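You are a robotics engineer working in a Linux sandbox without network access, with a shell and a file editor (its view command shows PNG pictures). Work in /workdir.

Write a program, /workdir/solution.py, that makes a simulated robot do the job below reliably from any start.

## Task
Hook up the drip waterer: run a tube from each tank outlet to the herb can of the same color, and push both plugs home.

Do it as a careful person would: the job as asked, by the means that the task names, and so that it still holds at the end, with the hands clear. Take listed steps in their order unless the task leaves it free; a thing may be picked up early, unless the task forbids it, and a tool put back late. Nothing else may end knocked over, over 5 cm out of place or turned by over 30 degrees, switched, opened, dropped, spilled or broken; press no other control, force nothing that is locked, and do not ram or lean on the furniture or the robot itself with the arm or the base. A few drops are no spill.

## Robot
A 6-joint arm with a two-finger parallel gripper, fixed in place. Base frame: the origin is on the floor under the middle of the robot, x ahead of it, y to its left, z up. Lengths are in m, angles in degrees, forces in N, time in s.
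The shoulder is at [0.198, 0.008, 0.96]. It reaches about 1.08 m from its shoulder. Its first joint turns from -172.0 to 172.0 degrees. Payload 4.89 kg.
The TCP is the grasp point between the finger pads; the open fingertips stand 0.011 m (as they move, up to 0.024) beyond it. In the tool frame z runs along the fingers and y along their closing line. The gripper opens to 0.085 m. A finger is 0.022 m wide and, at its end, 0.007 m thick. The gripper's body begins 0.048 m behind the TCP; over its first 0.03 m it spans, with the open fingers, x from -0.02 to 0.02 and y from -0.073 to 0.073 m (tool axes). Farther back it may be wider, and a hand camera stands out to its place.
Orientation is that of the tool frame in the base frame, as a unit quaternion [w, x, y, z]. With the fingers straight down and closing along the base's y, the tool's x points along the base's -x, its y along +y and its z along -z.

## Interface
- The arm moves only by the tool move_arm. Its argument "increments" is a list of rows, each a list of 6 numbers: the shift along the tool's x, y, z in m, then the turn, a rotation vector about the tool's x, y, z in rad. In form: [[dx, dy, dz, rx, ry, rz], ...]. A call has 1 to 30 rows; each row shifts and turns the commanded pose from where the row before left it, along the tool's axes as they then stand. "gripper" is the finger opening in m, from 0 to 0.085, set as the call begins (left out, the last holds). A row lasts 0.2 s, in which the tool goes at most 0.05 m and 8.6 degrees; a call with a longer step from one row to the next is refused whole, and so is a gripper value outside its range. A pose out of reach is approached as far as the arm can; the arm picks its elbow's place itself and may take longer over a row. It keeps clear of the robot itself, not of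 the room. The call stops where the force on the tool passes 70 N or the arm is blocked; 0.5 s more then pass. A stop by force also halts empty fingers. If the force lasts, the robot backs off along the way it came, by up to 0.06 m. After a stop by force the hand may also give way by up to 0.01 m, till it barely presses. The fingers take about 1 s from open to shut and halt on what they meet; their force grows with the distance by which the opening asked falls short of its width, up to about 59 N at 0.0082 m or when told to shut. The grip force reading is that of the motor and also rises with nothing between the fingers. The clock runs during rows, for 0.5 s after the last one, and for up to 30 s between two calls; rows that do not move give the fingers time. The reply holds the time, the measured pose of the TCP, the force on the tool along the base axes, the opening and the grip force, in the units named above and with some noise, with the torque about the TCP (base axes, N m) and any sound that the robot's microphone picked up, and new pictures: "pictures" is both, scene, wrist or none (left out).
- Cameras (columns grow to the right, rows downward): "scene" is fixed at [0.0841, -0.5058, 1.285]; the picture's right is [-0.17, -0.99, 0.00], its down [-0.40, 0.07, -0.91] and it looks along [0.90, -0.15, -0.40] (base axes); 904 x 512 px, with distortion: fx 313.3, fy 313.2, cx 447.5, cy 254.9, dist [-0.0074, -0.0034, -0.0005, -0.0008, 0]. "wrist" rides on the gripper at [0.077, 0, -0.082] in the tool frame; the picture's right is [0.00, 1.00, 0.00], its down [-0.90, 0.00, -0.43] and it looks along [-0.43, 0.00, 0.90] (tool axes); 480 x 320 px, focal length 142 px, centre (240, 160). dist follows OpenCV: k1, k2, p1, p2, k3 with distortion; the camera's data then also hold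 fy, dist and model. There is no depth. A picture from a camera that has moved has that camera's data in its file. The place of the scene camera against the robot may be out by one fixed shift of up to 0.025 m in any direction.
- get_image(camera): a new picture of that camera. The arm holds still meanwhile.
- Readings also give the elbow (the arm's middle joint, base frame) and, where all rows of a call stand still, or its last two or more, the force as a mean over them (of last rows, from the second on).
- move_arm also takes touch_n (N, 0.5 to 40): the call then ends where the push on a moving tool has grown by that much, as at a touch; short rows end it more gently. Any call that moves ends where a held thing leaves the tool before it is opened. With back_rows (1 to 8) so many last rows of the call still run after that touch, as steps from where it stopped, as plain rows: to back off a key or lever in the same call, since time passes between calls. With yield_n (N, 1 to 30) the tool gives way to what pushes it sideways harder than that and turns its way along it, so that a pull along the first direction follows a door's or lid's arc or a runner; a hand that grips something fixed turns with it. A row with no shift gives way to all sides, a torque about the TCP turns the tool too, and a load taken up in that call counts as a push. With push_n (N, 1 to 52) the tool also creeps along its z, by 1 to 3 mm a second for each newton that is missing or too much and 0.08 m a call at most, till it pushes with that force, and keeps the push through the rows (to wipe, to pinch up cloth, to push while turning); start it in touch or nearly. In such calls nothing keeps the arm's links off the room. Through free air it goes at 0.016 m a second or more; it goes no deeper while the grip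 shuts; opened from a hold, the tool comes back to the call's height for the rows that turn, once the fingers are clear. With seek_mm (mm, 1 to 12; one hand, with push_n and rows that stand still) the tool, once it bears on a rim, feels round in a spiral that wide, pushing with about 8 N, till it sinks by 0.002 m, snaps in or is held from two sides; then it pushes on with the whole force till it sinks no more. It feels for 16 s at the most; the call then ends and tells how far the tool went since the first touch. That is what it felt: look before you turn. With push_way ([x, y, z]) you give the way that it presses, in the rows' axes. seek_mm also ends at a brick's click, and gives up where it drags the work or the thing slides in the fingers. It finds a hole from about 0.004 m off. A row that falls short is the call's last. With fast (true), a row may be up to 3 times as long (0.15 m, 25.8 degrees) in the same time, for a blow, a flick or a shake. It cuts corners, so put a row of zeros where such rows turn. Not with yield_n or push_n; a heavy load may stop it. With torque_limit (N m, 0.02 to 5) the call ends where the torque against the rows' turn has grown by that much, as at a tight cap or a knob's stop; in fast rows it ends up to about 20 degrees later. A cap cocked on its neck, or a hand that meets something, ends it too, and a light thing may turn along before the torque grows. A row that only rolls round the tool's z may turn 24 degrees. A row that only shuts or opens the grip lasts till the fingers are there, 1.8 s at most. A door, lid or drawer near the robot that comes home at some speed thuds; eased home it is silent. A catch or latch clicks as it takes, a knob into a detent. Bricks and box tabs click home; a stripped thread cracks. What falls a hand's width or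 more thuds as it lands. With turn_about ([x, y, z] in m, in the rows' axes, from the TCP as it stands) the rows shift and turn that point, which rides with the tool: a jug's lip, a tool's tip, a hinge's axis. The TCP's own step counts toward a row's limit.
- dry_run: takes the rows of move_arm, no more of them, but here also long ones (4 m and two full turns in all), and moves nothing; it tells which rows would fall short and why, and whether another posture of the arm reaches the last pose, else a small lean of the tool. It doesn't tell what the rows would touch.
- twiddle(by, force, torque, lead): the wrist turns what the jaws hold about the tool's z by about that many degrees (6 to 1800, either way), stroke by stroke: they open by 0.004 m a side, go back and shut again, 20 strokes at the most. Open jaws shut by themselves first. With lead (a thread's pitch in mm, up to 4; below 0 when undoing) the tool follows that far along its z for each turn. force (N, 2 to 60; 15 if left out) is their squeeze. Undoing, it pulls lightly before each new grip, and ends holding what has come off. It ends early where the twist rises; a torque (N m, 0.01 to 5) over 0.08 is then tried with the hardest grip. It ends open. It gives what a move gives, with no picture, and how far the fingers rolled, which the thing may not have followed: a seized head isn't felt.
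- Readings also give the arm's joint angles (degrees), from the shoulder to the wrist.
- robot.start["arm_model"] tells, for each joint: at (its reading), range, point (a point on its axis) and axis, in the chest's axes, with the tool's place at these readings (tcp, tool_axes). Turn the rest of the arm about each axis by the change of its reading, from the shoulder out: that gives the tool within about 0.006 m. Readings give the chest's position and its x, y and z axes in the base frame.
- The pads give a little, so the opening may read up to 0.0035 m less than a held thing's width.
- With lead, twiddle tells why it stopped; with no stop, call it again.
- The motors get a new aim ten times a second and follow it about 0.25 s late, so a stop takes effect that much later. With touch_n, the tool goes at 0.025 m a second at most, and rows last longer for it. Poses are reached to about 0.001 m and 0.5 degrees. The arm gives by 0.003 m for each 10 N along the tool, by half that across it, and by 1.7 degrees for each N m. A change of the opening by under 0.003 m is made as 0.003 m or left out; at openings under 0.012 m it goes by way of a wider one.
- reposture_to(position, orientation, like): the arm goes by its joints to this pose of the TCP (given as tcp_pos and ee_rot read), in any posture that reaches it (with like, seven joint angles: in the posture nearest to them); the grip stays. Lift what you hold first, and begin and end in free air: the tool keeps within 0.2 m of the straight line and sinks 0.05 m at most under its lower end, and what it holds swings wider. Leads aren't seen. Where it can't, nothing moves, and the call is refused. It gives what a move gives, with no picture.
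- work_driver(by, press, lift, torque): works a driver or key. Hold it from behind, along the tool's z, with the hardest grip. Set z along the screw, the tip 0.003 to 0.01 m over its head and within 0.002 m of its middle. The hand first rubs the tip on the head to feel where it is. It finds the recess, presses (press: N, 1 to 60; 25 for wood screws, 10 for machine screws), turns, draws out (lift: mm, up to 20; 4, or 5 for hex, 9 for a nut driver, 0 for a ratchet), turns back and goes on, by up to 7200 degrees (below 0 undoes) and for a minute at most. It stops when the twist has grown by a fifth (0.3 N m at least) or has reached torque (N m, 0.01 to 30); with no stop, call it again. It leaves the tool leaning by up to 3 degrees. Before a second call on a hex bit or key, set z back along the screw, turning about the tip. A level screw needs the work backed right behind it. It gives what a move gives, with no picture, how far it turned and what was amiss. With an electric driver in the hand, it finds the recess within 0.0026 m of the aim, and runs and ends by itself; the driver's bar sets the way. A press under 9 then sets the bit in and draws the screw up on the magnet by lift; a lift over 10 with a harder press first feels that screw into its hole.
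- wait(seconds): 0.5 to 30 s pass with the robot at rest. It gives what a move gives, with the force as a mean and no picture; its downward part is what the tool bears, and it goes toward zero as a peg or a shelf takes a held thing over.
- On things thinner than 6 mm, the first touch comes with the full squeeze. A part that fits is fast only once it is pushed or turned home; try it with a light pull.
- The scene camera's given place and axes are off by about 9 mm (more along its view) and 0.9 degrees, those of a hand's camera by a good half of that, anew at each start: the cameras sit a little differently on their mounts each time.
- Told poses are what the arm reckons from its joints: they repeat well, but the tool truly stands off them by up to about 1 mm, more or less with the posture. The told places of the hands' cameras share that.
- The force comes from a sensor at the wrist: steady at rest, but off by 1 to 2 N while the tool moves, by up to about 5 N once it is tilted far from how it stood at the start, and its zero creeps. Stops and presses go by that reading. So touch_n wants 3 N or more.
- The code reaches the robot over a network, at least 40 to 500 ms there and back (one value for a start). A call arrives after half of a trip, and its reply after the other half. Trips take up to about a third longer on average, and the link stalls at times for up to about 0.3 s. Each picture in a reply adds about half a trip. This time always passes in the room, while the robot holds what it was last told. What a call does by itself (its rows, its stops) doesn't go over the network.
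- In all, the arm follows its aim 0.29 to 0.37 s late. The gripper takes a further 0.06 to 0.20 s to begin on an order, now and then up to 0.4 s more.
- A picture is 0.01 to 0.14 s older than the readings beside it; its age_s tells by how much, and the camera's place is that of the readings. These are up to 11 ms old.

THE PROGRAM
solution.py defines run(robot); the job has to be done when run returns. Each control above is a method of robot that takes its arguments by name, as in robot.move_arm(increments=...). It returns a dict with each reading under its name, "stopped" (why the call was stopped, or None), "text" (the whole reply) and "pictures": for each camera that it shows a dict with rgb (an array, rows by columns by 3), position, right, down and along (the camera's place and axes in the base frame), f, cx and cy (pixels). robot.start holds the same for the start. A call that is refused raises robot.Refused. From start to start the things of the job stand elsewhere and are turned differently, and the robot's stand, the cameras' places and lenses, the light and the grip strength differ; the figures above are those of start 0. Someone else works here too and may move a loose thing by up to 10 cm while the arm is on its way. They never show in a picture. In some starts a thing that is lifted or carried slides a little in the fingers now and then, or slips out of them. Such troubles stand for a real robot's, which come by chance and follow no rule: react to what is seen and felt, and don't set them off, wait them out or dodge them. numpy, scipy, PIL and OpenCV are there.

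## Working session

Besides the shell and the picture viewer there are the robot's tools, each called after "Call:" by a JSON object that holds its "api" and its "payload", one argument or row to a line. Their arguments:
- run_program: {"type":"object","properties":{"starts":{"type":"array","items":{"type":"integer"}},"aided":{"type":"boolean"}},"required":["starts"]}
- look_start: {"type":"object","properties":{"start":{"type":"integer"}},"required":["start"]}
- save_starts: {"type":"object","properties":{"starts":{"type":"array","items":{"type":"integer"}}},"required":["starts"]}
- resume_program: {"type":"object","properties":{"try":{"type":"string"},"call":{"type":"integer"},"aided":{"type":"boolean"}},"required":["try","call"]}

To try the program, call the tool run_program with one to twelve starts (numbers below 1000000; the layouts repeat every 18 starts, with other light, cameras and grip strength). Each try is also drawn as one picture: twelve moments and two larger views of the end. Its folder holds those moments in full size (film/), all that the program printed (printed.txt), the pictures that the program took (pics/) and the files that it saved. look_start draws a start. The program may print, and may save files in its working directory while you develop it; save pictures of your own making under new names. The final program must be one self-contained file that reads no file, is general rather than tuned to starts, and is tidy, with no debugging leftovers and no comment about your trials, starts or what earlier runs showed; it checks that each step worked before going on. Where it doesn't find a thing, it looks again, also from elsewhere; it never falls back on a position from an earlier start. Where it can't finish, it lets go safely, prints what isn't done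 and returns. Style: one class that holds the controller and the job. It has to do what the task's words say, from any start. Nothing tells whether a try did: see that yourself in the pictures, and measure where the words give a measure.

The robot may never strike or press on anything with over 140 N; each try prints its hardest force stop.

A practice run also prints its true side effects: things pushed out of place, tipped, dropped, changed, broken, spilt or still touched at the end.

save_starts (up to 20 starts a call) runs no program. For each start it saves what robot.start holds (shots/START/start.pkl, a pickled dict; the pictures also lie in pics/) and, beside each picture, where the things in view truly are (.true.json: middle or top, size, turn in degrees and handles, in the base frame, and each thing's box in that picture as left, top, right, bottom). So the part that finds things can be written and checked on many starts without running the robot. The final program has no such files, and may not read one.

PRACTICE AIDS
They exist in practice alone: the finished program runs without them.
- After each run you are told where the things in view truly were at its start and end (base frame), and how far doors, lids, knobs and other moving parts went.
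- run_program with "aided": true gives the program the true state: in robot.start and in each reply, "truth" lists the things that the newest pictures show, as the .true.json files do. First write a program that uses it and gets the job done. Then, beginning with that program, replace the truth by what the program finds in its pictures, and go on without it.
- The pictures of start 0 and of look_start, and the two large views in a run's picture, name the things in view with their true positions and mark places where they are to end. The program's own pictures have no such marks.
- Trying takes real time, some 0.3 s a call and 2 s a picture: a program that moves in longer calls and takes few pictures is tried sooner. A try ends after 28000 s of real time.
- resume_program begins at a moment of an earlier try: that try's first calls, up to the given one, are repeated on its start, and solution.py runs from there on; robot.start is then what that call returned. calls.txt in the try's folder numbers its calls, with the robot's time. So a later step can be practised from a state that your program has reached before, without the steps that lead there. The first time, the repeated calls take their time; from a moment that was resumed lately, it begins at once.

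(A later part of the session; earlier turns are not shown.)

```bash
cd /workdir && cat dev/parts/60_act.py dev/parts/70_job.py
```

```text
    # Handling plugs and tubes

    def back_out(self):
        """Backs the hand out level from under the tubes that are hooked up; tells whether none of them held it back."""
        if self.pose[AHEAD] < -0.11 or self.pose[HEIGHT] > 0.15 or not self.under_arcs(*[self.pose[RIGHT]] * 2):
            return True
        return not self.travel(self.changed(self.pose, ahead=-0.11), step=0.01, touch_n=7)["stopped"]

    def to_aisle(self, up=None):
        """Brings the hand out to the aisle, over any tube that is in its way, and then to this height."""
        for _ in range(5):
            if self.back_out():
                break
            eased = self.changed(self.pose, ahead=self.pose[AHEAD] + 0.015)
            self.travel(eased, self.changed(eased, up=eased[HEIGHT] + 0.025), step=0.01, touch_n=12)
        back = self.changed(self.pose, ahead=min(self.pose[AHEAD], AISLE))
        self.travel(back, self.changed(back, up=up or back[HEIGHT]))

    def hover_over(self, pose, opening):
        over = self.changed(pose, up=pose[HEIGHT] + HOVER)
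        gate = self.within_reach(self.changed(over, ahead=min(over[AHEAD], AISLE)))
        reply = self.travel(self.changed(gate, up=max(self.pose[HEIGHT], gate[HEIGHT])), gate, over, rest=2, gripper=opening,
                            pictures="wrist")
        if reply["stopped"]:
            return None
        view = self.develop(self.view_after(reply))
        self.weigh([view])
        return view

    def lower_to(self, pose, short=0.0025):
        """Lowers the hand till it gets there or touches something; tells whether it came near enough."""
        self.travel(self.changed(pose, up=pose[HEIGHT] + 0.018))
        self.travel(pose, step=0.005, touch_n=7, rest=1)
        return self.pose[HEIGHT] < pose[HEIGHT] + short

    def let_go(self, opening):
        self.set_fingers(opening)
        self.travel(self.changed(self.pose, up=self.pose[HEIGHT] + HOVER), step=0.015)

    def holds_plug(self):
        return 0.012 < self.gap < 0.017

    def take_plug(self, grip):
        """Picks the plug up, if it still lies where it was seen."""
        plug, pose = grip.plug, grip.pose
        self.say("pick", plug.at, plug.up, np.degrees(pose[3:]), grip.opening, grip.risk)
        view = self.hover_over(pose, grip.opening)
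        if view and any(np.linalg.norm(p.at - plug.at) < 0.009 + plug.up - PLUG_RADIUS for p in self.find_plugs([view])):
            if self.lower_to(pose, 0.006):
                self.set_fingers(0.0)
                self.say(" gap", self.gap, self.force)
                if self.holds_plug():
                    low = self.pose
                    reply = self.travel(self.changed(low, up=RAIL_HEIGHT + 0.004), step=0.006, touch_n=9, rest=1)
                    if self.holds_plug() and not reply["stopped"] and self.back_out():
                        return True
                    self.travel(self.changed(low, up=self.pose[HEIGHT]))
                    self.lower_to(low)
            self.let_go(grip.opening)
        self.say("FAILED to take the plug")
        self.setbacks.append(plug.at)
        return False

    def take_tube(self, hold):
        """Closes the fingers on a tube, if it still lies where it was seen."""
        self.say("hold", hold.pose, hold.behind, hold.risk, hold.opening)
        view = self.hover_over(hold.pose, hold.opening)
        stretch = hold.at + self.footprint(0, hold.pose[TURN], 0, 0.006, (-0.006, 0.006))
        if view and self.sample(view, self.spot(*stretch.T, hold.pose[HEIGHT] - 0.004)[None], view.dark).max() > 0.4:
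            if self.lower_to(hold.pose, 0.004):
                self.set_fingers(0.0)
                self.say(" gap", self.gap)
                if 0.002 < self.gap < 0.0075:
                    return True
            self.let_go(hold.opening)
        self.say("FAILED to take the tube")
        self.setbacks.append(hold.at)
        return False

    def carry_to(self, socket):
        """Brings the plug in the hand before the socket, over the loose tubes and round the ones that are hooked up."""
        home = self.socket_pose(socket, self.pose[TILT])
        before = self.changed(home, ahead=home[AHEAD] - STANDOFF)
        crowded = self.under_arcs(self.pose[RIGHT], home[RIGHT])
        back = self.changed(self.pose, ahead=min(self.pose[AHEAD], AISLE + 0.015 if crowded else -0.06))
        if socket < SOCKETS:
            high = 0.085 if abs(home[RIGHT] - back[RIGHT]) > 0.04 else back[HEIGHT]
            way = [back, self.changed(back, up=high), self.changed(home, ahead=back[AHEAD], up=high),
                   self.changed(home, ahead=back[AHEAD], up=back[HEIGHT])]
        else:
            can = next(self.seat(can) for can, outlet in self.outlet_of.items() if outlet == socket)
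            right = can[RIGHT] + np.clip(back[RIGHT] - can[RIGHT], -0.07, 0.07)
            way = [back, self.changed(home, ahead=-0.11, right=right, up=0.12, roll=0),
                   self.changed(home, ahead=-0.06, right=right, up=0.19, roll=0),
                   self.changed(home, ahead=0.03, up=0.195), self.changed(before, up=0.18)]
        reply = self.travel(*map(self.within_reach, way), before, step=0.025, rest=1)
        return not reply["stopped"] and self.holds_plug()

    def line_up(self, socket):
        """Looks how the plug sits in the fingers; gives the pose in which it would be home, or None."""
        home = self.socket_pose(socket, self.pose[TILT])
        if home is None:
            return None
        before = self.changed(home, ahead=home[AHEAD] - STANDOFF)
        view = self.view_after(self.travel(before, rest=2, pictures="wrist"))
        seen = self.measure_plug(view, before[:3], rad(np.arange(-40, 41, 2)))
        self.say(" before", socket, self.gap, seen.score, np.degrees(seen.pitch), seen.offset * 1e3)
        if not self.holds_plug() or seen.score < 0.55:
            return None
        if abs(seen.pitch) < rad(7) and abs(seen.offset) < 0.003:
            return home
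        along = np.clip(seen.offset, -0.002, 0.002) * seen.way[AHEAD]
        shift = np.array([along, 0, (seen.offset - along * seen.way[AHEAD]) / seen.way[HEIGHT]])
        pos, axes = self.tool_at(home)
        in_hand = (self.spot(*(home[:3] + shift)) - pos) @ axes
        home = self.socket_pose(socket, home[TILT] - seen.pitch * (abs(seen.pitch) > rad(5)))
        if home is None or not rad(-5) < home[TILT] < rad(50):
            return None
        pos, axes = self.tool_at(home)
        home[:3] += self.seat(socket) - self.local(pos + axes @ in_hand)
        self.say(" corrected", home[:3] - self.seat(socket), np.degrees(home[TILT]))
        return home if self.clearance(self.changed(home, ahead=home[AHEAD] - 0.002), 0.015, socket) > 0 else None

    def press_home(self, home):
        """Feels for the hole with the plug, then pushes it in, a little harder each time, till it snaps."""
        home_pos, _ = self.tool_at(home)
        self.travel(self.changed(home, ahead=home[AHEAD] - 0.015), step=0.005, rest=2)
        idle = self.force
        reply = self.run_rows([STILL] * 10, push_n=10, push_way=(self.axes.T @ self.heading(self.frame[3])).tolist(), seek_mm=6)
        self.pose = home + np.r_[(self.pos - home_pos) @ self.waterer_axes(), 0, 0, 0]
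        self.say("  seek", str(reply["stopped"])[18:60], (self.pose - home)[:3] * 1e3, reply.get("the tool went since the first touch"))
        while True:
            load, depth = (self.force - idle) @ self.waterer_axes(), (self.pos - home_pos) @ self.heading(self.frame[3])
            snapped = "snap" in (reply.get("heard") or "")
            self.say("  push", -load[AHEAD], depth * 1e3, load, reply.get("heard"), self.gap)
            if snapped or -load[AHEAD] > 48 or depth > 0.009:
                break
            stride = 0.007 if -load[AHEAD] < 15 and depth < -0.003 else 0.004
            reply = self.nudge([stride, *np.clip(load[1:] * 0.0002, -0.001, 0.001)], rows=2, rest=2)
        self.nudge([home[AHEAD] + depth - self.pose[AHEAD], 0, 0], rows=3, rest=1)
        return snapped

    def plug_in(self, grip):
        """Takes a plug off the table and pushes it home. If that fails it is laid back on the table."""
        if not self.take_plug(grip):
            return False
        if self.carry_to(grip.socket):
            for _ in range(3):
                home = self.line_up(grip.socket)
                if home is None:
                    break
                if self.press_home(home):
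                    self.filled.add(grip.socket)
                    self.let_go(0.025)
                    return True
                self.travel(self.changed(self.pose, ahead=home[AHEAD] - STANDOFF), step=0.005)
        self.say("FAILED to plug in", grip.socket)
        if self.gap > 0.003:
            self.lay_down(grip.pose)
        return False

    def lay_down(self, pose):
        self.travel(self.changed(self.pose, up=self.pose[HEIGHT] + HOVER * (self.pose[HEIGHT] > 0.1)))
        back = self.changed(self.pose, ahead=min(self.pose[AHEAD], -0.06 if self.pose[HEIGHT] < 0.1 else -0.11))
        pose = self.changed(pose, up=PLUG_RADIUS + 0.001, tilt=self.pose[TILT])
        over = self.changed(pose, up=RAIL_HEIGHT + 0.004)
        self.travel(back, self.within_reach(self.changed(over, ahead=min(over[AHEAD], back[AHEAD]))), over)
        self.lower_to(pose)
        self.let_go(0.026)

    def take_seated_plug(self, socket, out=0.0):
        """Closes the fingers on the plug in a socket, which stands out by this much; gives the hand's pose at home."""
        home = next(pose for tilt in (18, 24, 30, 35) if (pose := self.socket_pose(socket, rad(tilt))) is not None)
        pose = self.changed(home, ahead=home[AHEAD] - out)
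        if self.hover_over(pose, 0.028) and self.lower_to(pose):
            self.set_fingers(0.0)
            if self.holds_plug():
                return home
        self.let_go(0.028)
        return None

    def unplug(self, socket):
        """Pulls the plug out of a socket; tells whether it is in the hand."""
        self.say("unplug", socket)
        self.to_aisle(self.seat(socket)[HEIGHT] + HOVER)
        if self.take_seated_plug(socket) is None:
            return False
        for _ in range(7):
            reply = self.nudge([-0.005, 0, 0], rows=2, rest=2)
            self.say("  pull", self.force @ self.waterer_axes(), self.gap, reply.get("heard"), reply["stopped"])
            if reply["stopped"] or not self.holds_plug():
                self.let_go(0.028)
                return False
        self.filled.discard(socket)
        if socket < SOCKETS:
            self.back_out()
        else:
            self.travel(self.changed(self.pose, up=self.pose[HEIGHT] + HOVER), step=0.01, touch_n=7)
        return True

    def draw_aside(self, scene, plug, side):
        """Moves a plug that the fingers can't get at to a free place, by its tube."""
        hold = self.plan_hold(scene, plug, 0.015)
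        if hold.risk > 14:
            return False
        swing = self.plan_swing(scene, hold, side)
        self.say("drag", plug.at, np.degrees(plug.turn), swing.slide, np.degrees(swing.angle), swing.cost)
        if not self.take_tube(hold):
            return False
        bend, low = self.bend_of(plug), self.pose
        arm = low[:2] - bend
        angle = swing.angle * (1.1 + 2 * hold.behind)
        way = []
        for share in np.linspace(0, 1, 5):
            place = bend + min(2 * share, 1) * swing.slide + np.linalg.norm(arm) * self.unit(np.arctan2(arm[1], arm[0]) + share * angle)
            turn = np.clip(low[TURN] + share * angle, *self.turn_range(low))
            way.append(self.within_reach(np.r_[place, low[HEIGHT] + 0.010 + 0.15 * hold.behind, turn, 0, 0]))
        if self.clearance(np.r_[plug.at, plug.up, plug.turn, 0, 0], 0.02) < 0.004:
            way[0][HEIGHT] = way[1][HEIGHT] = low[HEIGHT] + 0.004
        self.travel(*way, step=0.006, touch_n=7)
        self.lower_to(self.changed(self.pose, up=PLUG_RADIUS + 0.001))
        self.let_go(hold.opening)
        return True

    def lift_off(self, scene, hold):
        """Lifts a tube by its bend till both legs hang clear of the tube beneath, and lays it down away from that."""
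        landing = self.plan_landing(scene, hold)
        self.say("LIFT", hold.plug.at, hold.behind, hold.risk, "to", getattr(landing, "touch", None), landing.cost)
        if landing.cost > 12 or not self.take_tube(hold):
            return False
        low, touch = self.pose, landing.touch
        forward = np.clip(-0.14 - low[AHEAD], 0, 0.09) * self.unit(low[TURN])
        up = [np.r_[low[:2] + share * forward, height, low[TURN], lean * touch[TILT], 0]
              for share, height, lean in ((0.2, 0.07, 0.6), (0.6, 0.14, 1), (1, 0.19, 1), (1, 0.28, 1))]
        across = self.unit(low[TURN] + np.pi / 2)
        free_leg = np.sign((hold.plug.partner.course[round(hold.behind / STRIDE) - 8, :2] - hold.at) @ across)
        along, aside = self.unit(touch[TURN]), free_leg * self.unit(touch[TURN] + np.pi / 2)
        down = [np.r_[touch[:2] - back * along + side * aside, height, touch[TURN], lean * touch[TILT], 0]
                for back, side, height, lean in ((0, 0.02, 0.27, 1), (0, 0.02, 0.205, 1), (0.005, -0.025, 0.18, 1), (0.03, -0.025, 0.13, 0.9),
                                                 (0.07, -0.02, 0.08, 0.6), (0.10, -0.02, 0.035, 0.27), (0.115, -0.02, 0.025, 0))]
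        if not self.travel(*map(self.within_reach, up + down[:1]), step=0.012, rest=6)["stopped"]:
            if not self.travel(*map(self.within_reach, down[1:]), step=0.012)["stopped"]:
                self.lower_to(self.changed(self.pose, up=0.011))
        self.let_go(hold.opening)
        self.travel(self.changed(self.pose, tilt=0))
        return True

    def pull_free(self, flipped, tubes):
        """Pulls the tube in the hand up and back till it hangs free, then draws it down along the aisle, plug first."""
        begin, end = self.plan_lane(tubes)
        self.say("lane", begin, end)
        start = self.changed(self.pose, tilt=0, roll=0)
        for sway in (0, 0.05, -0.05):
            way = [self.changed(start, ahead=ahead, right=np.clip(start[RIGHT] + sway, -0.25, 0.25), up=up)
                   for ahead, up in ((-0.17, 0.11), (-0.21, 0.25), (-0.23, 0.47)) if up > self.pose[HEIGHT] - 0.03]
            if not self.travel(*map(self.within_reach, way), step=0.008, touch_n=4)["stopped"] or self.gap < 0.002:
                break
            self.travel(self.changed(self.pose, up=self.pose[HEIGHT] - 0.04))
        else:
            self.travel(self.changed(self.pose, ahead=-0.13, up=0.06))
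            self.lower_to(self.changed(self.pose, up=PLUG_RADIUS + 0.001))
            self.let_go(0.026)
            return
        turn = np.sign(end - begin) * (-np.pi / 2 if flipped else np.pi / 2)
        down = [self.within_reach(np.array([AISLE - 0.01, begin + share * (end - begin), up, turn, 0, 0]))
                for share, up in ((0, 0.42), (0, 0.35), (0.3, 0.31), (0.6, 0.24), (0.85, 0.14), (1, 0.04))]
        if self.gap > 0.002 and not self.travel(down[0], step=0.015, rest=10)["stopped"]:
            if not self.travel(*down[1:], step=0.012)["stopped"]:
                self.lower_to(self.changed(self.pose, up=PLUG_RADIUS + 0.001))
        self.let_go(0.026)
    # The job

    def free_side(self, right):
        done = [self.seat(socket)[RIGHT] for socket in self.filled if socket < SOCKETS]
        return 1 if right > np.mean(done or [0]) else -1

    def start_tube(self, scene):
        """Takes one step toward getting the next tube's first plug into a can's socket."""
        astray = [plug for plug in scene.loose if plug.partner is None or plug.course[:, HEIGHT].max() > 0.03]
        pull = self.plan_pull(scene, astray)
        if pull.risk < 8 + self.in_vain and self.in_vain % 5 < 4:
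            self.say("PULL", pull.plug.at, pull.behind, pull.risk)
            if self.take_tube(pull) if pull.behind else self.take_plug(pull):
                self.pull_free(pull.flipped, [tube for tube in scene.tubes if all(tube is not plug.tube for plug in astray)])
            return
        starts = self.plan_starts(scene)
        if not starts:
            return
        best, wished = starts[0], min(starts, key=lambda start: start.wish + 0.1 * min(start.grip.risk, 10))
        if best.grip.risk > 4 + self.in_vain or best.cost > wished.wish + 3 + self.in_vain:
            self.say("wished", wished.plug.at, wished.wish, wished.grip.risk, "best", best.plug.at, best.cost)
            self.draw_aside(scene, wished.plug, 0)
            return
        self.say("START", best.grip.socket, best.cost, "under", len(best.plug.tube.lies_under))
        self.strangers = best.plug.odds
        self.plug_in(best.grip)

    def finish_tube(self, scene, can):
        """Takes one step toward getting the other plug of this can's tube into its tank outlet."""
        own, plug = scene.seated.tube, scene.seated.partner
        self.say("FINISH", can, plug and plug.at, plug and plug.doubt, "under", len(own.lies_under))
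        self.strangers = [(other, 0.6 * odds) for other, odds in scene.seated.odds]
        singles = [other for other in scene.loose if other.partner is None]
        if plug is None and len(singles) == 1 and len(scene.loose) == 2 * SOCKETS - len(self.filled):
            plug = singles[0]
            plug.doubt = 0.0
        if (plug is None and self.in_vain > 0) or self.in_vain > 8:
            if self.unplug(can):
                self.pull_free(False, [tube for tube in scene.tubes if len(tube.ends) == 2 and tube is not own])
            return
        if plug is None:
            return
        lift = self.plan_lift(scene)
        if lift.risk < 9 and self.in_vain < 5 and self.lift_off(scene, lift):
            return
        if lift.risk < 9 and self.in_vain < 3:
            return
        grip = self.plan_grip(scene, plug, self.outlet_of[can])
        if grip.risk > 4 + 0.5 * self.in_vain or plug.doubt > 0.2 + 0.1 * self.in_vain:
            self.say(" risk", grip.risk)
            self.draw_aside(scene, plug, self.free_side(self.seat(can)[RIGHT]))
        elif self.plug_in(grip):
            self.last_can, self.strangers = can, []

    def still_on_table(self, plug):
        """Whether the tube from a plug in a can's socket still has its bend on the table and ends in a loose plug."""
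        middle = plug.course[round(0.14 / STRIDE):round(0.24 / STRIDE)]
        return plug.partner is not None and middle[:, HEIGHT].max() < 0.02 and middle[:, AHEAD].min() < -0.14

    def take_step(self):
        begun = [can for can, outlet in self.outlet_of.items() if can in self.filled and outlet not in self.filled]
        if begun:
            self.finish_tube(self.look_over_table(begun[0]), begun[0])
            return
        scene = self.look_over_table(self.last_can)
        if not scene.seated or not scene.seated.partner:
            self.start_tube(scene)
        elif not self.still_on_table(scene.seated):
            self.start_tube(self.read_table(scene.views, None))
        elif self.unplug(self.outlet_of[self.last_can]):
            self.pull_free(False, [tube for tube in scene.tubes if len(tube.ends) == 2])

    def loose_seats(self):
        """Looks at every plug that should be home; gives by how much each one stands out that is not."""
        out = {}
        for row, ahead, up in ((range(SOCKETS), AISLE + 0.03, 0.10), (range(SOCKETS, 2 * SOCKETS), 0.02, 0.23)):
            self.to_aisle(up)
            seen = {socket: [] for socket in row}
            for right in (-0.16, -0.055, 0.055, 0.16):
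                pose = self.within_reach(np.array([ahead, right, up, 0, rad(12), 0]))
                view = self.view_after(self.travel(self.changed(pose, ahead=self.pose[AHEAD]), pose, rest=2, gripper=0.085, pictures="wrist"))
                for socket in row:
                    if abs(self.seat(socket)[RIGHT] - right) < 0.12:
                        fit = self.measure_plug(view, self.seat(socket), [0.0])
                        seen[socket].append((round(float(fit.score), 2), round(fit.offset / fit.way[AHEAD] * 1e3, 1)))
            self.say("seats", seen)
        self.to_aisle()
        return out

    def work(self):
        if self.frame is None:
            self.survey()
        for _ in range(70):
            if len(self.filled) == 2 * SOCKETS:
                self.loose_seats()
                break
            self.checkpoint()
            before = set(self.filled)
            self.take_step()
            self.in_vain = self.in_vain + 1 if self.filled == before else 0
            if self.in_vain > 14:
                break
        print("filled", sorted(self.filled))
```

```bash
cd /workdir && cat dev/tail_dev.py dev/build.sh dev/ev.sh dev/maps.sh dev/resume.sh tmp/pl4.py dev/off.py
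```

```text
    def say(self, *words):
        with np.printoptions(precision=3, suppress=True, linewidth=220):
            words = [round(float(w), 4) if isinstance(w, (float, np.floating)) else w for w in words]
            text = " ".join(str(w) for w in words).replace("np.float64", "").replace("array", "").replace("\n", "")
        print(f"[{len(getattr(self.robot, 'log', [0])) - 1}]", text, file=open("out.txt", "a"))

    def show(self, scene):
        V = scene.views
        w = sum(v.sharp * (self.lay_flat(v, v.open, 0.003) + 1e-3) for v in V) + 1e-9
        im = sum(self.lay_flat(v, v.rgb, 0.003) * (v.sharp * (self.lay_flat(v, v.open, 0.003) + 1e-3))[..., None] for v in V) / w[..., None]
        im = np.uint8(im[..., ::-1]).copy()
        px = lambda p: np.int32(np.round((np.asarray(p)[..., :2] - MAP_FROM) / CELL * 16))[..., ::-1]
        plugs = ([scene.seated] if scene.seated else []) + scene.loose
        cols = [(0, 255, 0), (255, 0, 0), (0, 255, 255), (255, 0, 255), (255, 255, 0), (0, 128, 255), (255, 255, 255)]
        done = []
        for p in plugs:
            if p.partner is not None and not any(q is p.partner for q in done):
                cv2.polylines(im, [px(p.course)], False, (0, 0, 255) if p is scene.seated else cols[len(done) % 7], 1, cv2.LINE_AA, 4)
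                done.append(p)
        for p in scene.loose:
            cv2.line(im, px(p.at), px(p.at + .022 * self.unit(p.turn)), (0, 0, 255) if p.up < 0.008 else (255, 0, 255), 1 if p.partner else 3, cv2.LINE_AA, 4)
        n = len(getattr(self.robot, 'log', [0])) - 1
        scene.picture = im[::-1][25:345, 25:-25].copy()
        if hasattr(self.robot, 'log'):
            cv2.imwrite(f"map_{n:03d}.png", scene.picture)
            self.say("look", len(scene.loose), "costs", np.round([p.cost for p in done]), "doubt", np.round([p.doubt for p in done], 1), "top", np.round([p.course[:, 2].max() for p in done], 3), "under", [(round(t.line[:, 1].mean(), 2), round(o.line[:, 1].mean(), 2)) for t in scene.tubes for o in t.lies_under])

    def checkpoint(self):
        n = len(self.robot.log) - 1 + getattr(self, 'first_call', 0)
        state = {k: v for k, v in self.__dict__.items() if k not in ('robot', 'first_call')}
        state['strangers'] = [(Rec(at=p.at, turn=p.turn), o) for p, o in self.strangers]
        pickle.dump(state, open(f'state_{n:03d}.pkl', 'wb'))
        if len(self.robot.log) > getattr(self, 'max_calls', 760): raise RuntimeError('too many calls')


import pickle, time, traceback


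class Logged:
    def __init__(s, robot):
        s.robot = robot; s.start = robot.start; s.Refused = robot.Refused; s.log = [('start', {}, robot.start)]

    def __getattr__(s, name):
        def call(**kw):
            r = getattr(s.robot, name)(**kw); s.log.append((name, kw, r)); return r
        return call


def run(robot):
    L = Logged(robot)
    job = DripWatererJob(L)
    try:
        job.work()
    except Exception:
        job.say(traceback.format_exc().replace("\n", " | ")); print(traceback.format_exc()[-300:])
    finally:
        pickle.dump(L.log, open('log.pkl', 'wb')); pickle.dump((job.mount, job.frame), open('cal.pkl', 'wb'))
#!/bin/bash
cd /workdir && cat dev/parts/*.py dev/tail_dev.py > dev/job.py && python3 -m py_compile dev/job.py && cp dev/job.py solution.py
#!/bin/bash
# short event list of a run dir
grep -E "START|FINISH|LIFT|PULL|wished|corrected|drag|FAILED|STOPPED|risk|Error|fetch|unplug|GIVE" $1/out.txt | sed -E 's/[()]//g; s/([0-9]\.[0-9]{2})[0-9]+/\1/g; s/ +/ /g; s/\[ /[/g; s/ \]/]/g; s/0\.([0-9])/.\1/g; s/START/S/; s/FINISH/F/; s/ under 0//' | cut -c1-${2:-70} | head -${3:-40} | awk '{printf "%s | ", $0} END {print ""}'
#!/bin/bash
# dev/maps.sh rundir from to [scale cols]: sheet of the maps between two calls
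cd /workdir; F=$(for f in $1/map_*.png; do n=${f##*_}; n=$((10#${n%.png})); [ $n -ge $2 -a $n -le $3 ] && echo $f; done); python3 dev/view.py ${5:-3} ${4:-0.9} $F
#!/bin/bash
# dev/resume.sh rundir call [max_calls]: solution.py goes on from the checkpoint of that run
cd /workdir && cat dev/parts/*.py dev/tail_dev.py > solution.py && cat >> solution.py <<EOT

def run(robot):
    L = Logged(robot)
    job = DripWatererJob.__new__(DripWatererJob)
    job.robot = L
    job.__dict__.update(pickle.load(open('/workdir/$1/state_%03d.pkl' % $2, 'rb')))
    job.first_call = $2; job.max_calls = ${3:-700}
    job.note(robot.start)
    try:
        job.work()
    except Exception:
        job.say(traceback.format_exc().replace("\n", " | ")); print(traceback.format_exc()[-300:])
    finally:
        pickle.dump(L.log, open('log.pkl', 'wb')); pickle.dump((job.mount, job.frame), open('cal.pkl', 'wb'))
EOT
python3 -m py_compile solution.py
import sys,time; sys.path.insert(0,'dev')
from off import *; from job import *
def scene_at(run, call, can=None):
    j, views = load(f'runs/{run}', DripWatererJob)
    st = max(f for f in glob.glob(f'runs/{run}/state_*.pkl') if int(f[-7:-4]) < call)
    c0 = int(st[-7:-4]); j.__dict__.update(pickle.load(open(st,'rb')))
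    j.say = lambda *a: print(*a)
    V = [j.develop(v) for v in views if c0 < v.call <= call]
    return j, j.read_table(V, can)
if __name__ == '__main__':
  with np.printoptions(precision=3, suppress=True):
    for run, call, can in (('016_start4',211,3),('016_start14',231,3),('016_start0',129,2),('016_start12',101,5),('016_start17',140,4)):
        j, sc = scene_at(run, call, can); t=time.time()
        h = j.plan_lift(sc); print(run, call, 'lift', h.risk, h.plug.at, h.behind, time.time()-t)
        l = j.plan_landing(sc, h); print('  landing', l.cost, l.at, np.degrees(l.touch[3:5]), time.time()-t)
        h = j.plan_hold(sc, sc.seated.partner, .015); s = j.plan_swing(sc, h, 1); print('  swing', h.behind, np.degrees(s.angle), s.cost, time.time()-t)
    for run, call, can in (('016_start4',235,3),('016_start14',254,3),('016_start0',193,2),('016_start17',214,4),('016_start7',310,1)):
        j, sc = scene_at(run, call, can); t=time.time()
        print(run, call, 'seated partner', sc.seated.partner and sc.seated.partner.at, j.still_on_table(sc.seated))
        if sc.seated.partner: sc = j.read_table(sc.views, None)
        astray = [p for p in sc.loose if p.partner is None or p.course[:, 2].max() > 0.03]
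        p = j.plan_pull(sc, astray); print('  astray', [(a.at, a.course[:,2].max().round(3)) for a in astray], p.risk, getattr(p,'behind',0), getattr(p,'pose',0), j.plan_lane([t for t in sc.tubes if all(t is not a.tube for a in astray)]))
import sys, pickle, glob, numpy as np, cv2
sys.path.insert(0,'/workdir/dev')
from view import sheet
class Fake:
    def __init__(s,log): s.start=log[0][2]; s.Refused=Exception
def load(d,cls):
    log=pickle.load(open(d+'/log.pkl','rb')); c=cls(Fake(log)); c.mount,c.frame=pickle.load(open(d+'/cal.pkl','rb'))[:2]; c.table=c.frame[2]-0.034
    views=[]
    for i,(n,k,r) in enumerate(log):
        if isinstance(r,dict) and 'wrist' in r.get('pictures',{}): c.note(r); v=c.view_of(r); v.call=i; v.reply=r; views.append(v)
    return c,views
def survey_dir(s): return f'/workdir/runs/{8 if s<9 else 9:03d}_start{s}'
```

```bash
cd /workdir && sed -i "s/,('016_start17',140,4)):/):/" tmp/pl4.py && dev/build.sh && timeout 550 python3 tmp/pl4.py 2>&1 | cut -c1-400
```

```text
016_start4 211 lift 0.43686548292322913 [-0.128 -0.07 ] 0.158 0.11171388626098633
  landing -1.8325957145940461 [-0.145 -0.2  ] [ 60. -45.] 0.28175950050354004
  swing 0.038 50.0 5.272935764821357 0.3160817623138428
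016_start14 231 lift 1.0687032007242148 [-0.117  0.089] 0.142 0.27855777740478516
  landing -1.8325957145940461 [-0.145  0.2  ] [-60. -45.] 0.4501516819000244
  swing 0.07 -28.0 2.464820256964103 0.5017068386077881
016_start0 129 lift 0.6133949383179379 [-0.041  0.106] 0.158 0.1268317699432373
  landing -2.2122850442506254 [-0.075  0.1  ] [  0. -45.] 0.3179919719696045
  swing 0.07400000000000001 65.0 6.781716306370181 0.38481998443603516
016_start12 101 lift 0.1386959006273168 [-0.128  0.179] 0.158 0.11701011657714844
  landing -1.5603253437891293 [-0.145  0.26 ] [-60. -45.] 0.33850646018981934
  swing 0.05 -28.0 1.4610698867080583 0.37944650650024414
016_start4 235 seated partner None False
  astray [(array([-0.178, -0.   ]), np.float64(0.003)), (array([-0.127, -0.076]), np.float64(0.035))] 0.09424777960769366 0.0 [-0.178 -0.     0.007  0.314  0.     0.   ] (np.float64(-2.7755575615628914e-17), np.float64(-0.30000000000000004))
016_start14 254 seated partner [-0.113  0.022] False
  astray [(array([-0.133,  0.002]), np.float64(0.061)), (array([-0.018, -0.343]), np.float64(0.003)), (array([-0.113,  0.022]), np.float64(0.061)), (array([-0.002, -0.306]), np.float64(0.008))] 1.2726801321193266 0.0 [-0.002 -0.306  0.007 -0.295  0.     0.   ] (np.float64(-1.3877787807814457e-16), np.float64(0.2999999999999998))
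016_start0 193 seated partner None False
  astray [(array([-0.097,  0.114]), np.float64(0.031)), (array([-0.078,  0.117]), np.float64(0.031))] 5.77682912162415 0.038 [-0.088  0.073  0.013 -1.451  0.     0.   ] (np.float64(-2.7755575615628914e-17), np.float64(-0.30000000000000004))
016_start17 214 seated partner [-0.065 -0.077] False
  astray [] inf 0 0 (np.float64(0.07999999999999982), np.float64(0.3799999999999998))
016_start7 310 seated partner None False
  astray [(array([-0.181, -0.035]), np.float64(0.034)), (array([-0.173, -0.06 ]), np.float64(0.034))] 2.2289855813448165 0.0 [-0.181 -0.035  0.007  0.419  0.     0.   ] (np.float64(0.23999999999999985), np.float64(-0.06000000000000014))
```

```bash
cd /workdir && mkdir -p keep/parts_v4 && cp dev/parts/* keep/parts_v4/
```

```text
(no output)
```

Call:
{"api": "run_program", "payload": {
  "starts": [0,4,7,12,14,17],
  "aided": true
}}

```text
start 0: the program ran to its end; ended at 1687 s after 625 calls; force stops 0; side effects: none; picture: runs/021_start0/film.png
truly, at the start (base frame, m): drip tube middle [0.51, 0.044, 0.743]; tube plug middle [0.615, 0.024, 0.747], turned -111.0 degrees; tube plug middle [0.601, -0.014, 0.747], turned -111.0 degrees; drip tube middle [0.534, -0.17, 0.743]; tube plug middle [0.626, -0.115, 0.747], turned -70.0 degrees; tube plug middle [0.64, -0.153, 0.747], turned -70.0 degrees; drip tube middle [0.466, -0.236, 0.743]; tube plug middle [0.569, -0.206, 0.747], turned -84.0 degrees; tube plug middle [0.573, -0.246, 0.747], turned -84.0 degrees; drip tube middle [0.555, -0.298, 0.745]; tube plug middle [0.642, -0.234, 0.747], turned -62.0 degrees; tube plug middle [0.658, -0.27, 0.747], turned -64.0 degrees; drip tube middle [0.549, -0.368, 0.744]; tube plug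 middle [0.652, -0.375, 0.747], turned -107.0 degrees; tube plug middle [0.65, -0.414, 0.747], turned -105.0 degrees; drip tube middle [0.449, -0.514, 0.743]
truly, at the end (base frame, m): drip tube middle [0.651, -0.191, 0.843]; tube plug middle [0.77, -0.241, 0.898], turned -91.0 degrees; tube plug middle [0.67, -0.113, 0.774], turned -89.0 degrees; drip tube middle [0.653, -0.115, 0.84]; tube plug middle [0.77, -0.113, 0.898], turned -90.0 degrees; tube plug middle [0.67, -0.177, 0.774], turned -90.0 degrees; drip tube middle [0.663, -0.341, 0.825]; tube plug middle [0.67, -0.241, 0.774], turned -89.0 degrees; tube plug middle [0.77, -0.369, 0.898], turned -90.0 degrees; drip tube middle [0.466, 0.149, 0.709]; tube plug middle [0.467, 0.056, 0.75], turned 19.0 degrees; tube plug middle [0.485, 0.056, 0.75], turned 5.0 degrees; drip tube middle [0.641, -0.226, 0.844]; tube plug middle [0.67, -0.305, 0.774], turned -91.0 degrees; tube plug middle [0.77, -0.177, 0.898], turned -90.0 degrees; drip tube middle [0.653, -0.47, 0.832]
filled [0, 1, 2, 3, 4, 5, 7, 8, 9, 10, 11, 13]

start 4: the program ran to its end; ended at 1209 s after 422 calls; force stops 1, the hardest at 70 N; side effects: none; picture: runs/021_start4/film.png
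truly, at the start (base frame, m): drip tube middle [0.673, 0.21, 0.743]; tube plug middle [0.779, 0.196, 0.747], turned -108.0 degrees; tube plug middle [0.767, 0.158, 0.747], turned -108.0 degrees; drip tube middle [0.586, -0.007, 0.743]; tube plug middle [0.676, 0.051, 0.747], turned -68.0 degrees; tube plug middle [0.691, 0.014, 0.747], turned -68.0 degrees; drip tube middle [0.55, -0.111, 0.743]; tube plug middle [0.634, -0.044, 0.747], turned -63.0 degrees; tube plug middle [0.653, -0.08, 0.747], turned -63.0 degrees; drip tube middle [0.532, -0.196, 0.744]; tube plug middle [0.619, -0.134, 0.747], turned -64.0 degrees; tube plug middle [0.63, -0.157, 0.748], turned -58.0 degrees; drip tube middle [0.567, -0.221, 0.744]; tube plug middle [0.674, -0.218, 0.747], turned -99.0 degrees; tube plug middle [0.669, -0.254, 0.747], turned -98.0 degrees; drip tube middle [0.564, -0.349, 0.745]
truly, at the end (base frame, m): drip tube middle [0.7, -0.042, 0.842]; tube plug middle [0.82, -0.091, 0.898], turned -91.0 degrees; tube plug middle [0.72, 0.037, 0.774], turned -89.0 degrees; drip tube middle [0.703, 0.036, 0.84]; tube plug middle [0.82, 0.037, 0.898], turned -90.0 degrees; tube plug middle [0.72, -0.027, 0.774], turned -90.0 degrees; drip tube middle [0.709, -0.192, 0.834]; tube plug middle [0.72, -0.091, 0.774], turned -90.0 degrees; tube plug middle [0.82, -0.219, 0.898], turned -90.0 degrees; drip tube middle [0.69, -0.279, 0.828]; tube plug middle [0.82, -0.283, 0.898], turned -90.0 degrees; tube plug middle [0.72, -0.347, 0.774], turned -90.0 degrees; drip tube middle [0.691, -0.076, 0.843]; tube plug middle [0.72, -0.155, 0.774], turned -91.0 degrees; tube plug middle [0.82, -0.027, 0.897], turned -89.0 degrees; drip tube middle [0.612, -0.222, 0.751]
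filled [0, 1, 2, 3, 4, 5, 6, 7, 8, 9, 10, 11, 12, 13]

start 7: the program ran to its end; ended at 1252 s after 456 calls; force stops 0; side effects: none; picture: runs/021_start7/film.png
truly, at the start (base frame, m): drip tube middle [0.528, -0.038, 0.743]; tube plug middle [0.627, -0.079, 0.747], turned -124.0 degrees; tube plug middle [0.605, -0.113, 0.747], turned -124.0 degrees; drip tube middle [0.539, -0.203, 0.743]; tube plug middle [0.643, -0.175, 0.747], turned -85.0 degrees; tube plug middle [0.646, -0.215, 0.747], turned -85.0 degrees; drip tube middle [0.484, -0.294, 0.743]; tube plug middle [0.573, -0.234, 0.747], turned -67.0 degrees; tube plug middle [0.589, -0.271, 0.747], turned -67.0 degrees; drip tube middle [0.474, -0.38, 0.744]; tube plug middle [0.568, -0.333, 0.747], turned -74.0 degrees; tube plug middle [0.58, -0.362, 0.748], turned -71.0 degrees; drip tube middle [0.519, -0.415, 0.744]; tube plug middle [0.628, -0.435, 0.747], turned -108.0 degrees; tube plug middle [0.605, -0.474, 0.747], turned -111.0 degrees; drip tube middle [0.542, -0.56, 0.743]
truly, at the end (base frame, m): drip tube middle [0.652, -0.162, 0.837]; tube plug middle [0.77, -0.163, 0.898], turned -90.0 degrees; tube plug middle [0.669, -0.227, 0.774], turned -90.0 degrees; drip tube middle [0.659, -0.5, 0.838]; tube plug middle [0.77, -0.547, 0.898], turned -91.0 degrees; tube plug middle [0.67, -0.419, 0.774], turned -89.0 degrees; drip tube middle [0.663, -0.373, 0.835]; tube plug middle [0.769, -0.419, 0.898], turned -91.0 degrees; tube plug middle [0.67, -0.291, 0.774], turned -89.0 degrees; drip tube middle [0.642, -0.244, 0.849]; tube plug middle [0.669, -0.163, 0.774], turned 90.0 degrees; tube plug middle [0.77, -0.291, 0.898], turned 90.0 degrees;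 drip tube middle [0.647, -0.275, 0.836]; tube plug middle [0.67, -0.355, 0.774], turned -91.0 degrees; tube plug middle [0.77, -0.227, 0.898], turned -90.0 degrees; drip tube middle [0.635, -0.502, 0.854]
filled [0, 1, 2, 3, 4, 5, 6, 7, 8, 9, 10, 11, 12, 13]

start 12: the program ran to its end; ended at 1436 s after 534 calls; force stops 0; side effects: none; picture: runs/021_start12/film.png
truly, at the start (base frame, m): drip tube middle [0.284, 0.442, 0.744]; tube plug middle [0.37, 0.511, 0.747], turned -61.0 degrees; tube plug middle [0.393, 0.451, 0.748], turned -75.0 degrees; drip tube middle [0.381, 0.458, 0.743]; tube plug middle [0.452, 0.534, 0.747], turned -58.0 degrees; tube plug middle [0.486, 0.499, 0.747], turned -59.0 degrees; drip tube middle [0.484, 0.353, 0.746]; tube plug middle [0.526, 0.451, 0.747], turned 160.0 degrees; tube plug middle [0.545, 0.433, 0.749], turned 135.0 degrees; drip tube middle [0.51, 0.353, 0.749]; tube plug middle [0.595, 0.406, 0.748], turned 131.0 degrees; tube plug middle [0.614, 0.375, 0.747], turned 95.0 degrees; drip tube middle [0.61, 0.187, 0.743]; tube plug middle [0.657, 0.282, 0.747], turned -37.0 degrees; tube plug middle [0.689, 0.261, 0.747], turned -38.0 degrees; drip tube middle [0.594, 0.122, 0.745]
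truly, at the end (base frame, m): drip tube middle [0.56, 0.411, 0.831]; tube plug middle [0.518, 0.5, 0.774], turned -44.0 degrees; tube plug middle [0.68, 0.48, 0.898], turned -45.0 degrees; drip tube middle [0.504, 0.488, 0.838]; tube plug middle [0.589, 0.571, 0.898], turned -46.0 degrees; tube plug middle [0.563, 0.455, 0.774], turned -46.0 degrees; drip tube middle [0.654, 0.322, 0.823]; tube plug middle [0.608, 0.409, 0.774], turned -44.0 degrees; tube plug middle [0.77, 0.389, 0.898], turned -45.0 degrees; drip tube middle [0.568, 0.423, 0.851]; tube plug middle [0.654, 0.364, 0.774], turned 135.0 degrees; tube plug middle [0.634, 0.525, 0.898], turned 133.0 degrees; drip tube middle [0.68, 0.323, 0.836]; tube plug middle [0.744, 0.274, 0.774], turned -46.0 degrees; tube plug middle [0.725, 0.435, 0.898], turned -44.0 degrees; drip tube middle [0.741, 0.231, 0.829]
filled [0, 1, 2, 3, 4, 5, 6, 7, 8, 9, 10, 11, 12, 13]

start 14: the program ran to its end; ended at 1252 s after 482 calls; force stops 0; side effects: none; picture: runs/021_start14/film.png
truly, at the start (base frame, m): drip tube middle [0.732, -0.471, 0.743]; tube plug middle [0.787, -0.56, 0.747], turned -162.0 degrees; tube plug middle [0.751, -0.579, 0.747], turned -161.0 degrees; drip tube middle [0.667, -0.44, 0.744]; tube plug middle [0.682, -0.543, 0.747], turned 179.0 degrees; tube plug middle [0.661, -0.547, 0.747], turned -175.0 degrees; drip tube middle [0.531, -0.37, 0.745]; tube plug middle [0.577, -0.467, 0.747], turned -170.0 degrees; tube plug middle [0.526, -0.48, 0.747], turned -170.0 degrees; drip tube middle [0.5, -0.363, 0.745]; tube plug middle [0.464, -0.464, 0.748], turned 148.0 degrees; tube plug middle [0.431, -0.444, 0.747], turned 150.0 degrees; drip tube middle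 [0.351, -0.357, 0.743]; tube plug middle [0.386, -0.459, 0.747], turned -172.0 degrees; tube plug middle [0.346, -0.465, 0.747], turned -172.0 degrees; drip tube middle [0.154, -0.516, 0.743]
truly, at the end (base frame, m): drip tube middle [0.648, -0.561, 0.824]; tube plug middle [0.637, -0.669, 0.898], turned 180.0 degrees; tube plug middle [0.573, -0.57, 0.774], turned 180.0 degrees; drip tube middle [0.555, -0.542, 0.842]; tube plug middle [0.509, -0.67, 0.898], turned 179.0 degrees; tube plug middle [0.637, -0.57, 0.774], turned -180.0 degrees; drip tube middle [0.543, -0.558, 0.838]; tube plug middle [0.573, -0.67, 0.898], turned 180.0 degrees; tube plug middle [0.445, -0.57, 0.774], turned 179.0 degrees; drip tube middle [0.418, -0.537, 0.829]; tube plug middle [0.509, -0.57, 0.774], turned -180.0 degrees; tube plug middle [0.381, -0.67, 0.898], turned -179.0 degrees; drip tube middle [0.297, -0.543, 0.839]; tube plug middle [0.253, -0.67, 0.898], turned 180.0 degrees; tube plug middle [0.381, -0.569, 0.774], turned -179.0 degrees; drip tube middle [0.308, -0.547, 0.85]
filled [0, 1, 2, 3, 4, 5, 6, 7, 8, 9, 10, 11, 12, 13]

start 17: the program ran to its end; ended at 1453 s after 498 calls; force stops 0; side effects: none; picture: runs/021_start17/film.png
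truly, at the start (base frame, m): drip tube middle [0.561, -0.236, 0.743]; tube plug middle [0.667, -0.251, 0.747], turned -109.0 degrees; tube plug middle [0.654, -0.289, 0.747], turned -109.0 degrees; drip tube middle [0.472, -0.281, 0.743]; tube plug middle [0.548, -0.357, 0.747], turned -146.0 degrees; tube plug middle [0.515, -0.38, 0.747], turned -146.0 degrees; drip tube middle [0.358, -0.31, 0.744]; tube plug middle [0.436, -0.381, 0.747], turned -142.0 degrees; tube plug middle [0.414, -0.401, 0.747], turned -140.0 degrees; drip tube middle [0.382, -0.377, 0.744]; tube plug middle [0.471, -0.438, 0.747], turned -134.0 degrees; tube plug middle [0.456, -0.448, 0.747], turned -123.0 degrees; drip tube middle [0.342, -0.426, 0.745]; tube plug middle [0.395, -0.521, 0.747], turned -159.0 degrees; tube plug middle [0.36, -0.528, 0.747], turned -158.0 degrees; drip tube middle [0.167, -0.714, 0.743]
truly, at the end (base frame, m): drip tube middle [0.404, -0.503, 0.844]; tube plug middle [0.461, -0.628, 0.898], turned -136.0 degrees; tube plug middle [0.48, -0.467, 0.774], turned -135.0 degrees; drip tube middle [0.554, -0.374, 0.845]; tube plug middle [0.525, -0.422, 0.774], turned -135.0 degrees; tube plug middle [0.641, -0.447, 0.898], turned -134.0 degrees; drip tube middle [0.312, -0.596, 0.842]; tube plug middle [0.37, -0.719, 0.898], turned -136.0 degrees; tube plug middle [0.389, -0.557, 0.774], turned -134.0 degrees; drip tube middle [0.484, -0.416, 0.832]; tube plug middle [0.57, -0.376, 0.774], turned -135.0 degrees; tube plug middle [0.551, -0.538, 0.898], turned -135.0 degrees; drip tube middle [0.487, -0.45, 0.835]; tube plug middle [0.435, -0.512, 0.774], turned -136.0 degrees; tube plug middle [0.596, -0.493, 0.898], turned -134.0 degrees; drip tube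 middle [0.316, -0.604, 0.852]
filled [0, 1, 2, 3, 4, 5, 6, 7, 8, 9, 10, 11, 12, 13]
```

```bash
cd /workdir && for s in 0 4 7 12 14 17; do echo "== $s"; dev/ev.sh runs/021_start$s 75 60; done
```

```text
== 0
[20] S 1 2.03 | [43] F 1 [-.03 -.2] .00 | [65] S 0 .39 | [87] F 0 [-.11 -.31] .00 | [109] S 2 5.54 | [142] F 2 [-.05 -.05] .28 | [142] risk 13.59 | [142] drag [-.05 -.05] -24.30 [0. 0.] 28.0 .29 | [145] STOPPED [-.09 -.03 .01 -.39 0. 0.] [-.8 .9 1.9] stopped in row 5: the | [148] FAILED to take the tube | [166] F 2 [-.04 -.05] .01 | [166] risk 14.17 | [166] drag [-.04 -.05] -21.92 [0. 0.] 28.0 1.66 | [182] F 2 [-.08 -.03] .01 | [185] STOPPED [-.08 -.03 .00 .03 .31 0.] [-.8 1.1 2.3] stopped in row 5: th | [205] S 3 3.39 | [231] F 3 [-.07 .11] .00 under 1 | [231] LIFT [-.08 -.04] .15 .38 to [-.16 -.23 .26 1.04 -.78 0.] -1.83 | [250] F 3 [-.07 .11] .00 | [272] S 4 1.54 | [299] F 4 [-.11 .18] .00 | [321] S 5 1.74 | [344] F 5 [-.12 .26] .00 | [365] wished [-.18 -.2] 1.56 7.27 best [-.18 -.2] 8.84 | [365] drag [-.18 -.2] 9.0 [0. 0.] -28.0 .76 | [372] STOPPED [-.16 -.33 .01 .65 0. 0.] [-.3 1.2 2.5] stopped in row 5: the | [381] wished [-.12 -.24] 1.75 6.92 best [-.12 -.24] 8.68 | [381] drag [-.12 -.24] 77.98 [0. 0.] -38.0 .79 | [388] STOPPED [-.12 -.40 .01 .23 0. 0.] [-.3 1. 1.9] stopped in row 5: the  | [397] wished [-.05 -.34] 2.13 7.15 best [-.05 -.34] 9.29 | [397] drag [-.05 -.34] 5.06 [0. 0.] 28.0 .58 | [414] wished [-.13 -.27] 1.86 7.29 best [-.13 -.27] 9.16 | [414] drag [-.13 -.27] 84.10 [0. 0.] -38.0 .79 | [417] STOPPED [-.14 -.32 .01 1.46 0. 0.] [-.2 1.1 2.5] stopped in row 5: th | [421] STOPPED [-.06 -.39 .01 .65 0. 0.] [.6 .7 2.] stopped in row 5: the fo | [430] wished [-.02 -.35] 2.18 7.20 best [-.02 -.35] 9.38 | [430] drag [-.02 -.35] 49.53 [0. 0.] 38.0 .79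 | [448] S 6 9.11 | [451] STOPPED [-.12 -.28 .01 1.15 .31 0.] [.4 .6 2.6] stopped in row 4: the | [453] FAILED to take the plug | [460] S 6 1.53 | [463] STOPPED [-.14 -.28 .01 1.63 .31 0.] [1. 1.2 3.1] stopped in row 4: th | [465] FAILED to take the plug | [472] S 6 11.61 | [475] STOPPED [-.12 -.28 .01 1.15 .31 0.] [-.3 .4 2.6] stopped in row 4: th | [477] FAILED to take the plug | [484] wished [-.12 -.28] 1.90 12.04 best [-.14 -.28] 13.23 | [484] drag [-.12 -.28] 66.0 [-.00 -.05] 28.0 4.24 | [510] S 6 12.31 | [513] STOPPED [-.21 -.36 .01 1.36 .31 0.] [-.1 1. 2.9] stopped in row 4: th | [515] FAILED to take the plug | [532] PULL [-.19 -.36] .0 9.08 | [535] STOPPED [-.19 -.36 .02 1.47 0. 0.] [.3 0. 1.9] stopped in row 3: the  | [537] FAILED to take the plug | [554] PULL [-.21 -.36] .0 11.61 | [557] STOPPED [-.21 -.36 .02 1.36 0. 0.] [.2 .2 2.3] stopped in row 4: the  | [559] FAILED to take the plug | [576] PULL [-.19 -.36] .0 11.59 | [579] STOPPED [-.19 -.36 .02 1.52 0. 0.] [-.4 .1 2.2] stopped in row 4: the | [581] FAILED to take the plug | 
== 4
[21] S 1 1.48 | [47] F 1 [-.05 -.21] .00 | [72] S 0 .48 | [98] F 0 [-.12 -.32] .00 | [120] S 2 5.54 | [145] F 2 [-.02 -.04] .00 | [145] risk inf | [145] drag [-.02 -.04] -4.69 [0. 0.] 2.0 1.12 | [161] F 2 [-.06 .04] .00 | [161] risk 8.55 | [161] drag [-.06 .04] 3.67 [0. 0.] 28.0 1.84 | [177] F 2 [-.15 .1] .00 | [200] S 3 4.19 under 1 | [224] F 3 [-.05 .11] .00 under 2 | [224] LIFT [-.09 -.04] .15 .48 to [-.16 -.23 .26 1.04 -.78 0.] -1.83 | [243] F 3 [-.05 .10] .00 | [266] S 4 3.57 under 1 | [289] F 4 [-.12 .19] .00 | [314] S 5 1.23 | [337] F 5 [-.12 .24] .00 | [358] wished [-.15 -.20] 1.57 6.52 best [-.15 -.20] 8.10 | [358] drag [-.15 -.20] 42.0 [.01 .02] 12.0 .77 | [374] S 6 1.39 | [397] F 6 [-.19 .02] .00 | [404] corrected [-.00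 -0. -.00] 26.0 | 
== 7
[20] S 2 1.48 | [43] F 2 [-.10 -.12] .00 | [51] corrected [-.00 -0. -.00] 26.0 | [80] S 1 3.65 | [102] F 1 [-.05 -.25] .00 | [124] S 3 4.13 under 1 | [150] F 3 [-.07 .13] .00 under 1 | [150] LIFT [-.12 -.02] .15 .10 to [-.11 -.3 .26 0. -.78 0.] -1.95 | [169] F 3 [-.05 .10] .00 | [193] S 0 1.78 | [211] corrected [0. 0. .00] 28.0 | [228] F 0 [-.09 -.30] .00 | [250] wished [-.04 -.16] 2.92 16.36 best [-.03 .17] 6.04 | [250] drag [-.04 -.16] -24.0 [-.08 .02] 2.0 1.49 | [266] S 4 .52 | [288] F 4 [-.15 -.08] .00 | [310] wished [-.06 .28] 4.23 6.86 best [-.03 .20] 7.98 | [310] drag [-.06 .28] 3.0 [0. 0.] -8.0 1.67 | [327] S 5 1.43 | [350] F 5 [-.18 .29] .00 | [372] wished [-.02 .16] 2.85 9.37 best [-.02 .16] 12.22 | [372] drag [-.02 .16] -4.84 [0. -0.] -5.0 1.04 | [388] S 6 3.65 | [413] F 6 [-.02 .23] .00 | [413] risk inf | [413] drag [-.02 .23] .88 [0. 0.] 2.0 .01 | [429] F 6 [-.05 .30] .00 | 
== 12
[21] S 6 3.32 | [46] F 6 [-.05 .32] .00 | [69] S 5 7.95 under 1 | [102] FAILED to plug in 5 | [106] STOPPED [-.03 -.03 .01 .73 .41 0.] [-.7 .5 .1] stopped in row 4: the  | [115] S 5 9.17 under 2 | [139] F 5 [-.02 .13] .00 | [139] risk inf | [139] drag [-.02 .13] -12.0 [0. 0.] 65.0 1.76 | [155] F 5 [-.18 .29] .00 under 1 | [155] LIFT [-.14 .19] .15 .37 to [-.10 .35 .26 -.52 -.78 0.] -.84 | [174] F 5 [-.10 .25] .00 | [198] S 4 1.05 | [221] F 4 [-.14 .24] .00 | [241] wished [-.05 -.02] 4.02 13.34 best [-.03 -.21] 9.25 | [241] drag [-.05 -.02] 36.0 [.02 .02] 28.0 1.19 | [257] S 3 4.50 under 1 | [280] F 3 [-.03 -.07] .06 under 1 | [280] LIFT [-.07 -.10] .10 2.37 to [-.06 -.14 .26 0. -.78 0.] -2.11 | [283] STOPPED [-.12 -.02 .00 -.98 0. 0.] [-.5 .8 .6] stopped in row 5: the  | [299] F 3 [-.11 -.15] .10 under 1 | [299] LIFT [-.08 -.11] .15 .15 to [-.16 .09 .26 -1.04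 -.78 0.] -.79 | [318] F 3 [-.15 -.06] .00 under 1 | [318] LIFT [-.17 .04] .15 .30 to [-.16 .23 .26 -1.04 -.78 0.] -1.83 | [337] F 3 [-.15 -.06] .00 | [361] S 2 1.08 | [383] F 2 [-.16 .07] .00 | [390] corrected [0. 0. -.00] 28.0 | [404] S 1 2.34 under 1 | [429] F 1 [-.09 -.27] .00 under 1 | [429] LIFT [-.10 -.21] .15 .09 to [-.16 -.00 .26 -1.04 -.78 0.] -.68 | [448] F 1 [-.08 -.26] .00 | [469] wished [-.17 -.04] 3.34 6.98 best [-.17 -.04] 1.32 | [469] drag [-.17 -.04] -66.0 [.00 -.02] -12.0 2.55 | [485] S 0 3.75 | [508] F 0 [-.17 -.07] .00 | 
== 14
[20] S 5 1.36 | [44] F 5 [-.07 .24] .00 | [66] wished [.03 .24] .21 inf best [-.11 .1] 3.37 | [66] drag [.03 .24] -16.44 [-.05 .02] -5.0 1.76 | [83] S 6 .16 | [101] corrected [.00 0. .00] 12.0 | [112] corrected [.00 0. .00] 12.0 | [121] FAILED to plug in 6 | [135] S 6 .13 | [159] F 6 [-.10 .30] .00 | [181] S 4 3.38 | [214] F 4 [-.02 .03] .00 | [214] risk inf | [214] drag [-.02 .03] -3.28 [0. -0.] -2.0 .13 | [221] STOPPED [-.10 -.01 .02 -.41 0. 0.] [.2 .3 .5] stopped in row 3: the f | [231] F 4 [-.05 -.03] .00 | [239] corrected [-0. 0. -.00] 28.0 | [255] S 3 4.43 under 1 | [277] F 3 [-.04 -.14] .13 under 3 | [277] LIFT [-.08 .08] .12 1.53 to [-.15 .21 .26 -1.04 -.78 0.] -1.83 | [296] F 3 [-.23 -.13] .00 | [318] S 2 1.01 | [342] F 2 [-.18 .09] .00 | [362] S 1 3.11 | [385] F 1 [-.17 -.28] .00 | [416] wished [-.02 -.23] 1.25 1.28 best [-.02 -.25] 1.61 | [416] drag [-.02 -.23] -21.43 [0. -0.] 8.0 1.67 | [433] S 0 4.82 under 1 | [455] F 0 [-.02 -.24] .00 | 
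== 17
[21] S 5 1.21 | [46] F 5 [-.08 .23] .00 | [85] FAILED to plug in 10 | [100] F 5 [-.08 .23] .00 | [125] S 6 2.73 | [150] F 6 [-.05 .25] .00 | [174] S 4 7.09 | [200] F 4 [-.16 -.12] .00 under 1 | [200] LIFT [-.03 .03] .14 4.28 to [-.16 .16 .26 -1.04 -.78 0.] -.72 | [230] F 4 [-.16 -.11] .00 under 2 | [230] LIFT [-.04 -.10] .14 .92 to [-.07 -.07 .26 1.57 -.78 0.] -.48 | [250] F 4 [-.16 -.11] .00 | [274] S 3 1.34 | [298] F 3 [-.15 .13] .00 | [320] S 2 4.59 | [328] corrected [-.00 -0. -.00] 12.0 | [346] F 2 [-.20 -.27] .00 | [368] wished [-.03 -.15] 6.14 8.0 best [-.03 -.19] 9.46 | [368] drag [-.03 -.15] 7.55 [0. 0.] 65.0 1.36 | [384] S 1 1.23 under 2 | [408] F 1 [-.18 -.01] .50 under 2 | [408] LIFT [-.21 .00] .15 .46 to [-.16 .11 .26 -1.04 -.78 0.] -1.80 | [427] F 1 [-.17 -.01] .00 | [449] S 0 1.06 | [471] F 0 [-.17 -.04] .00 | 
```

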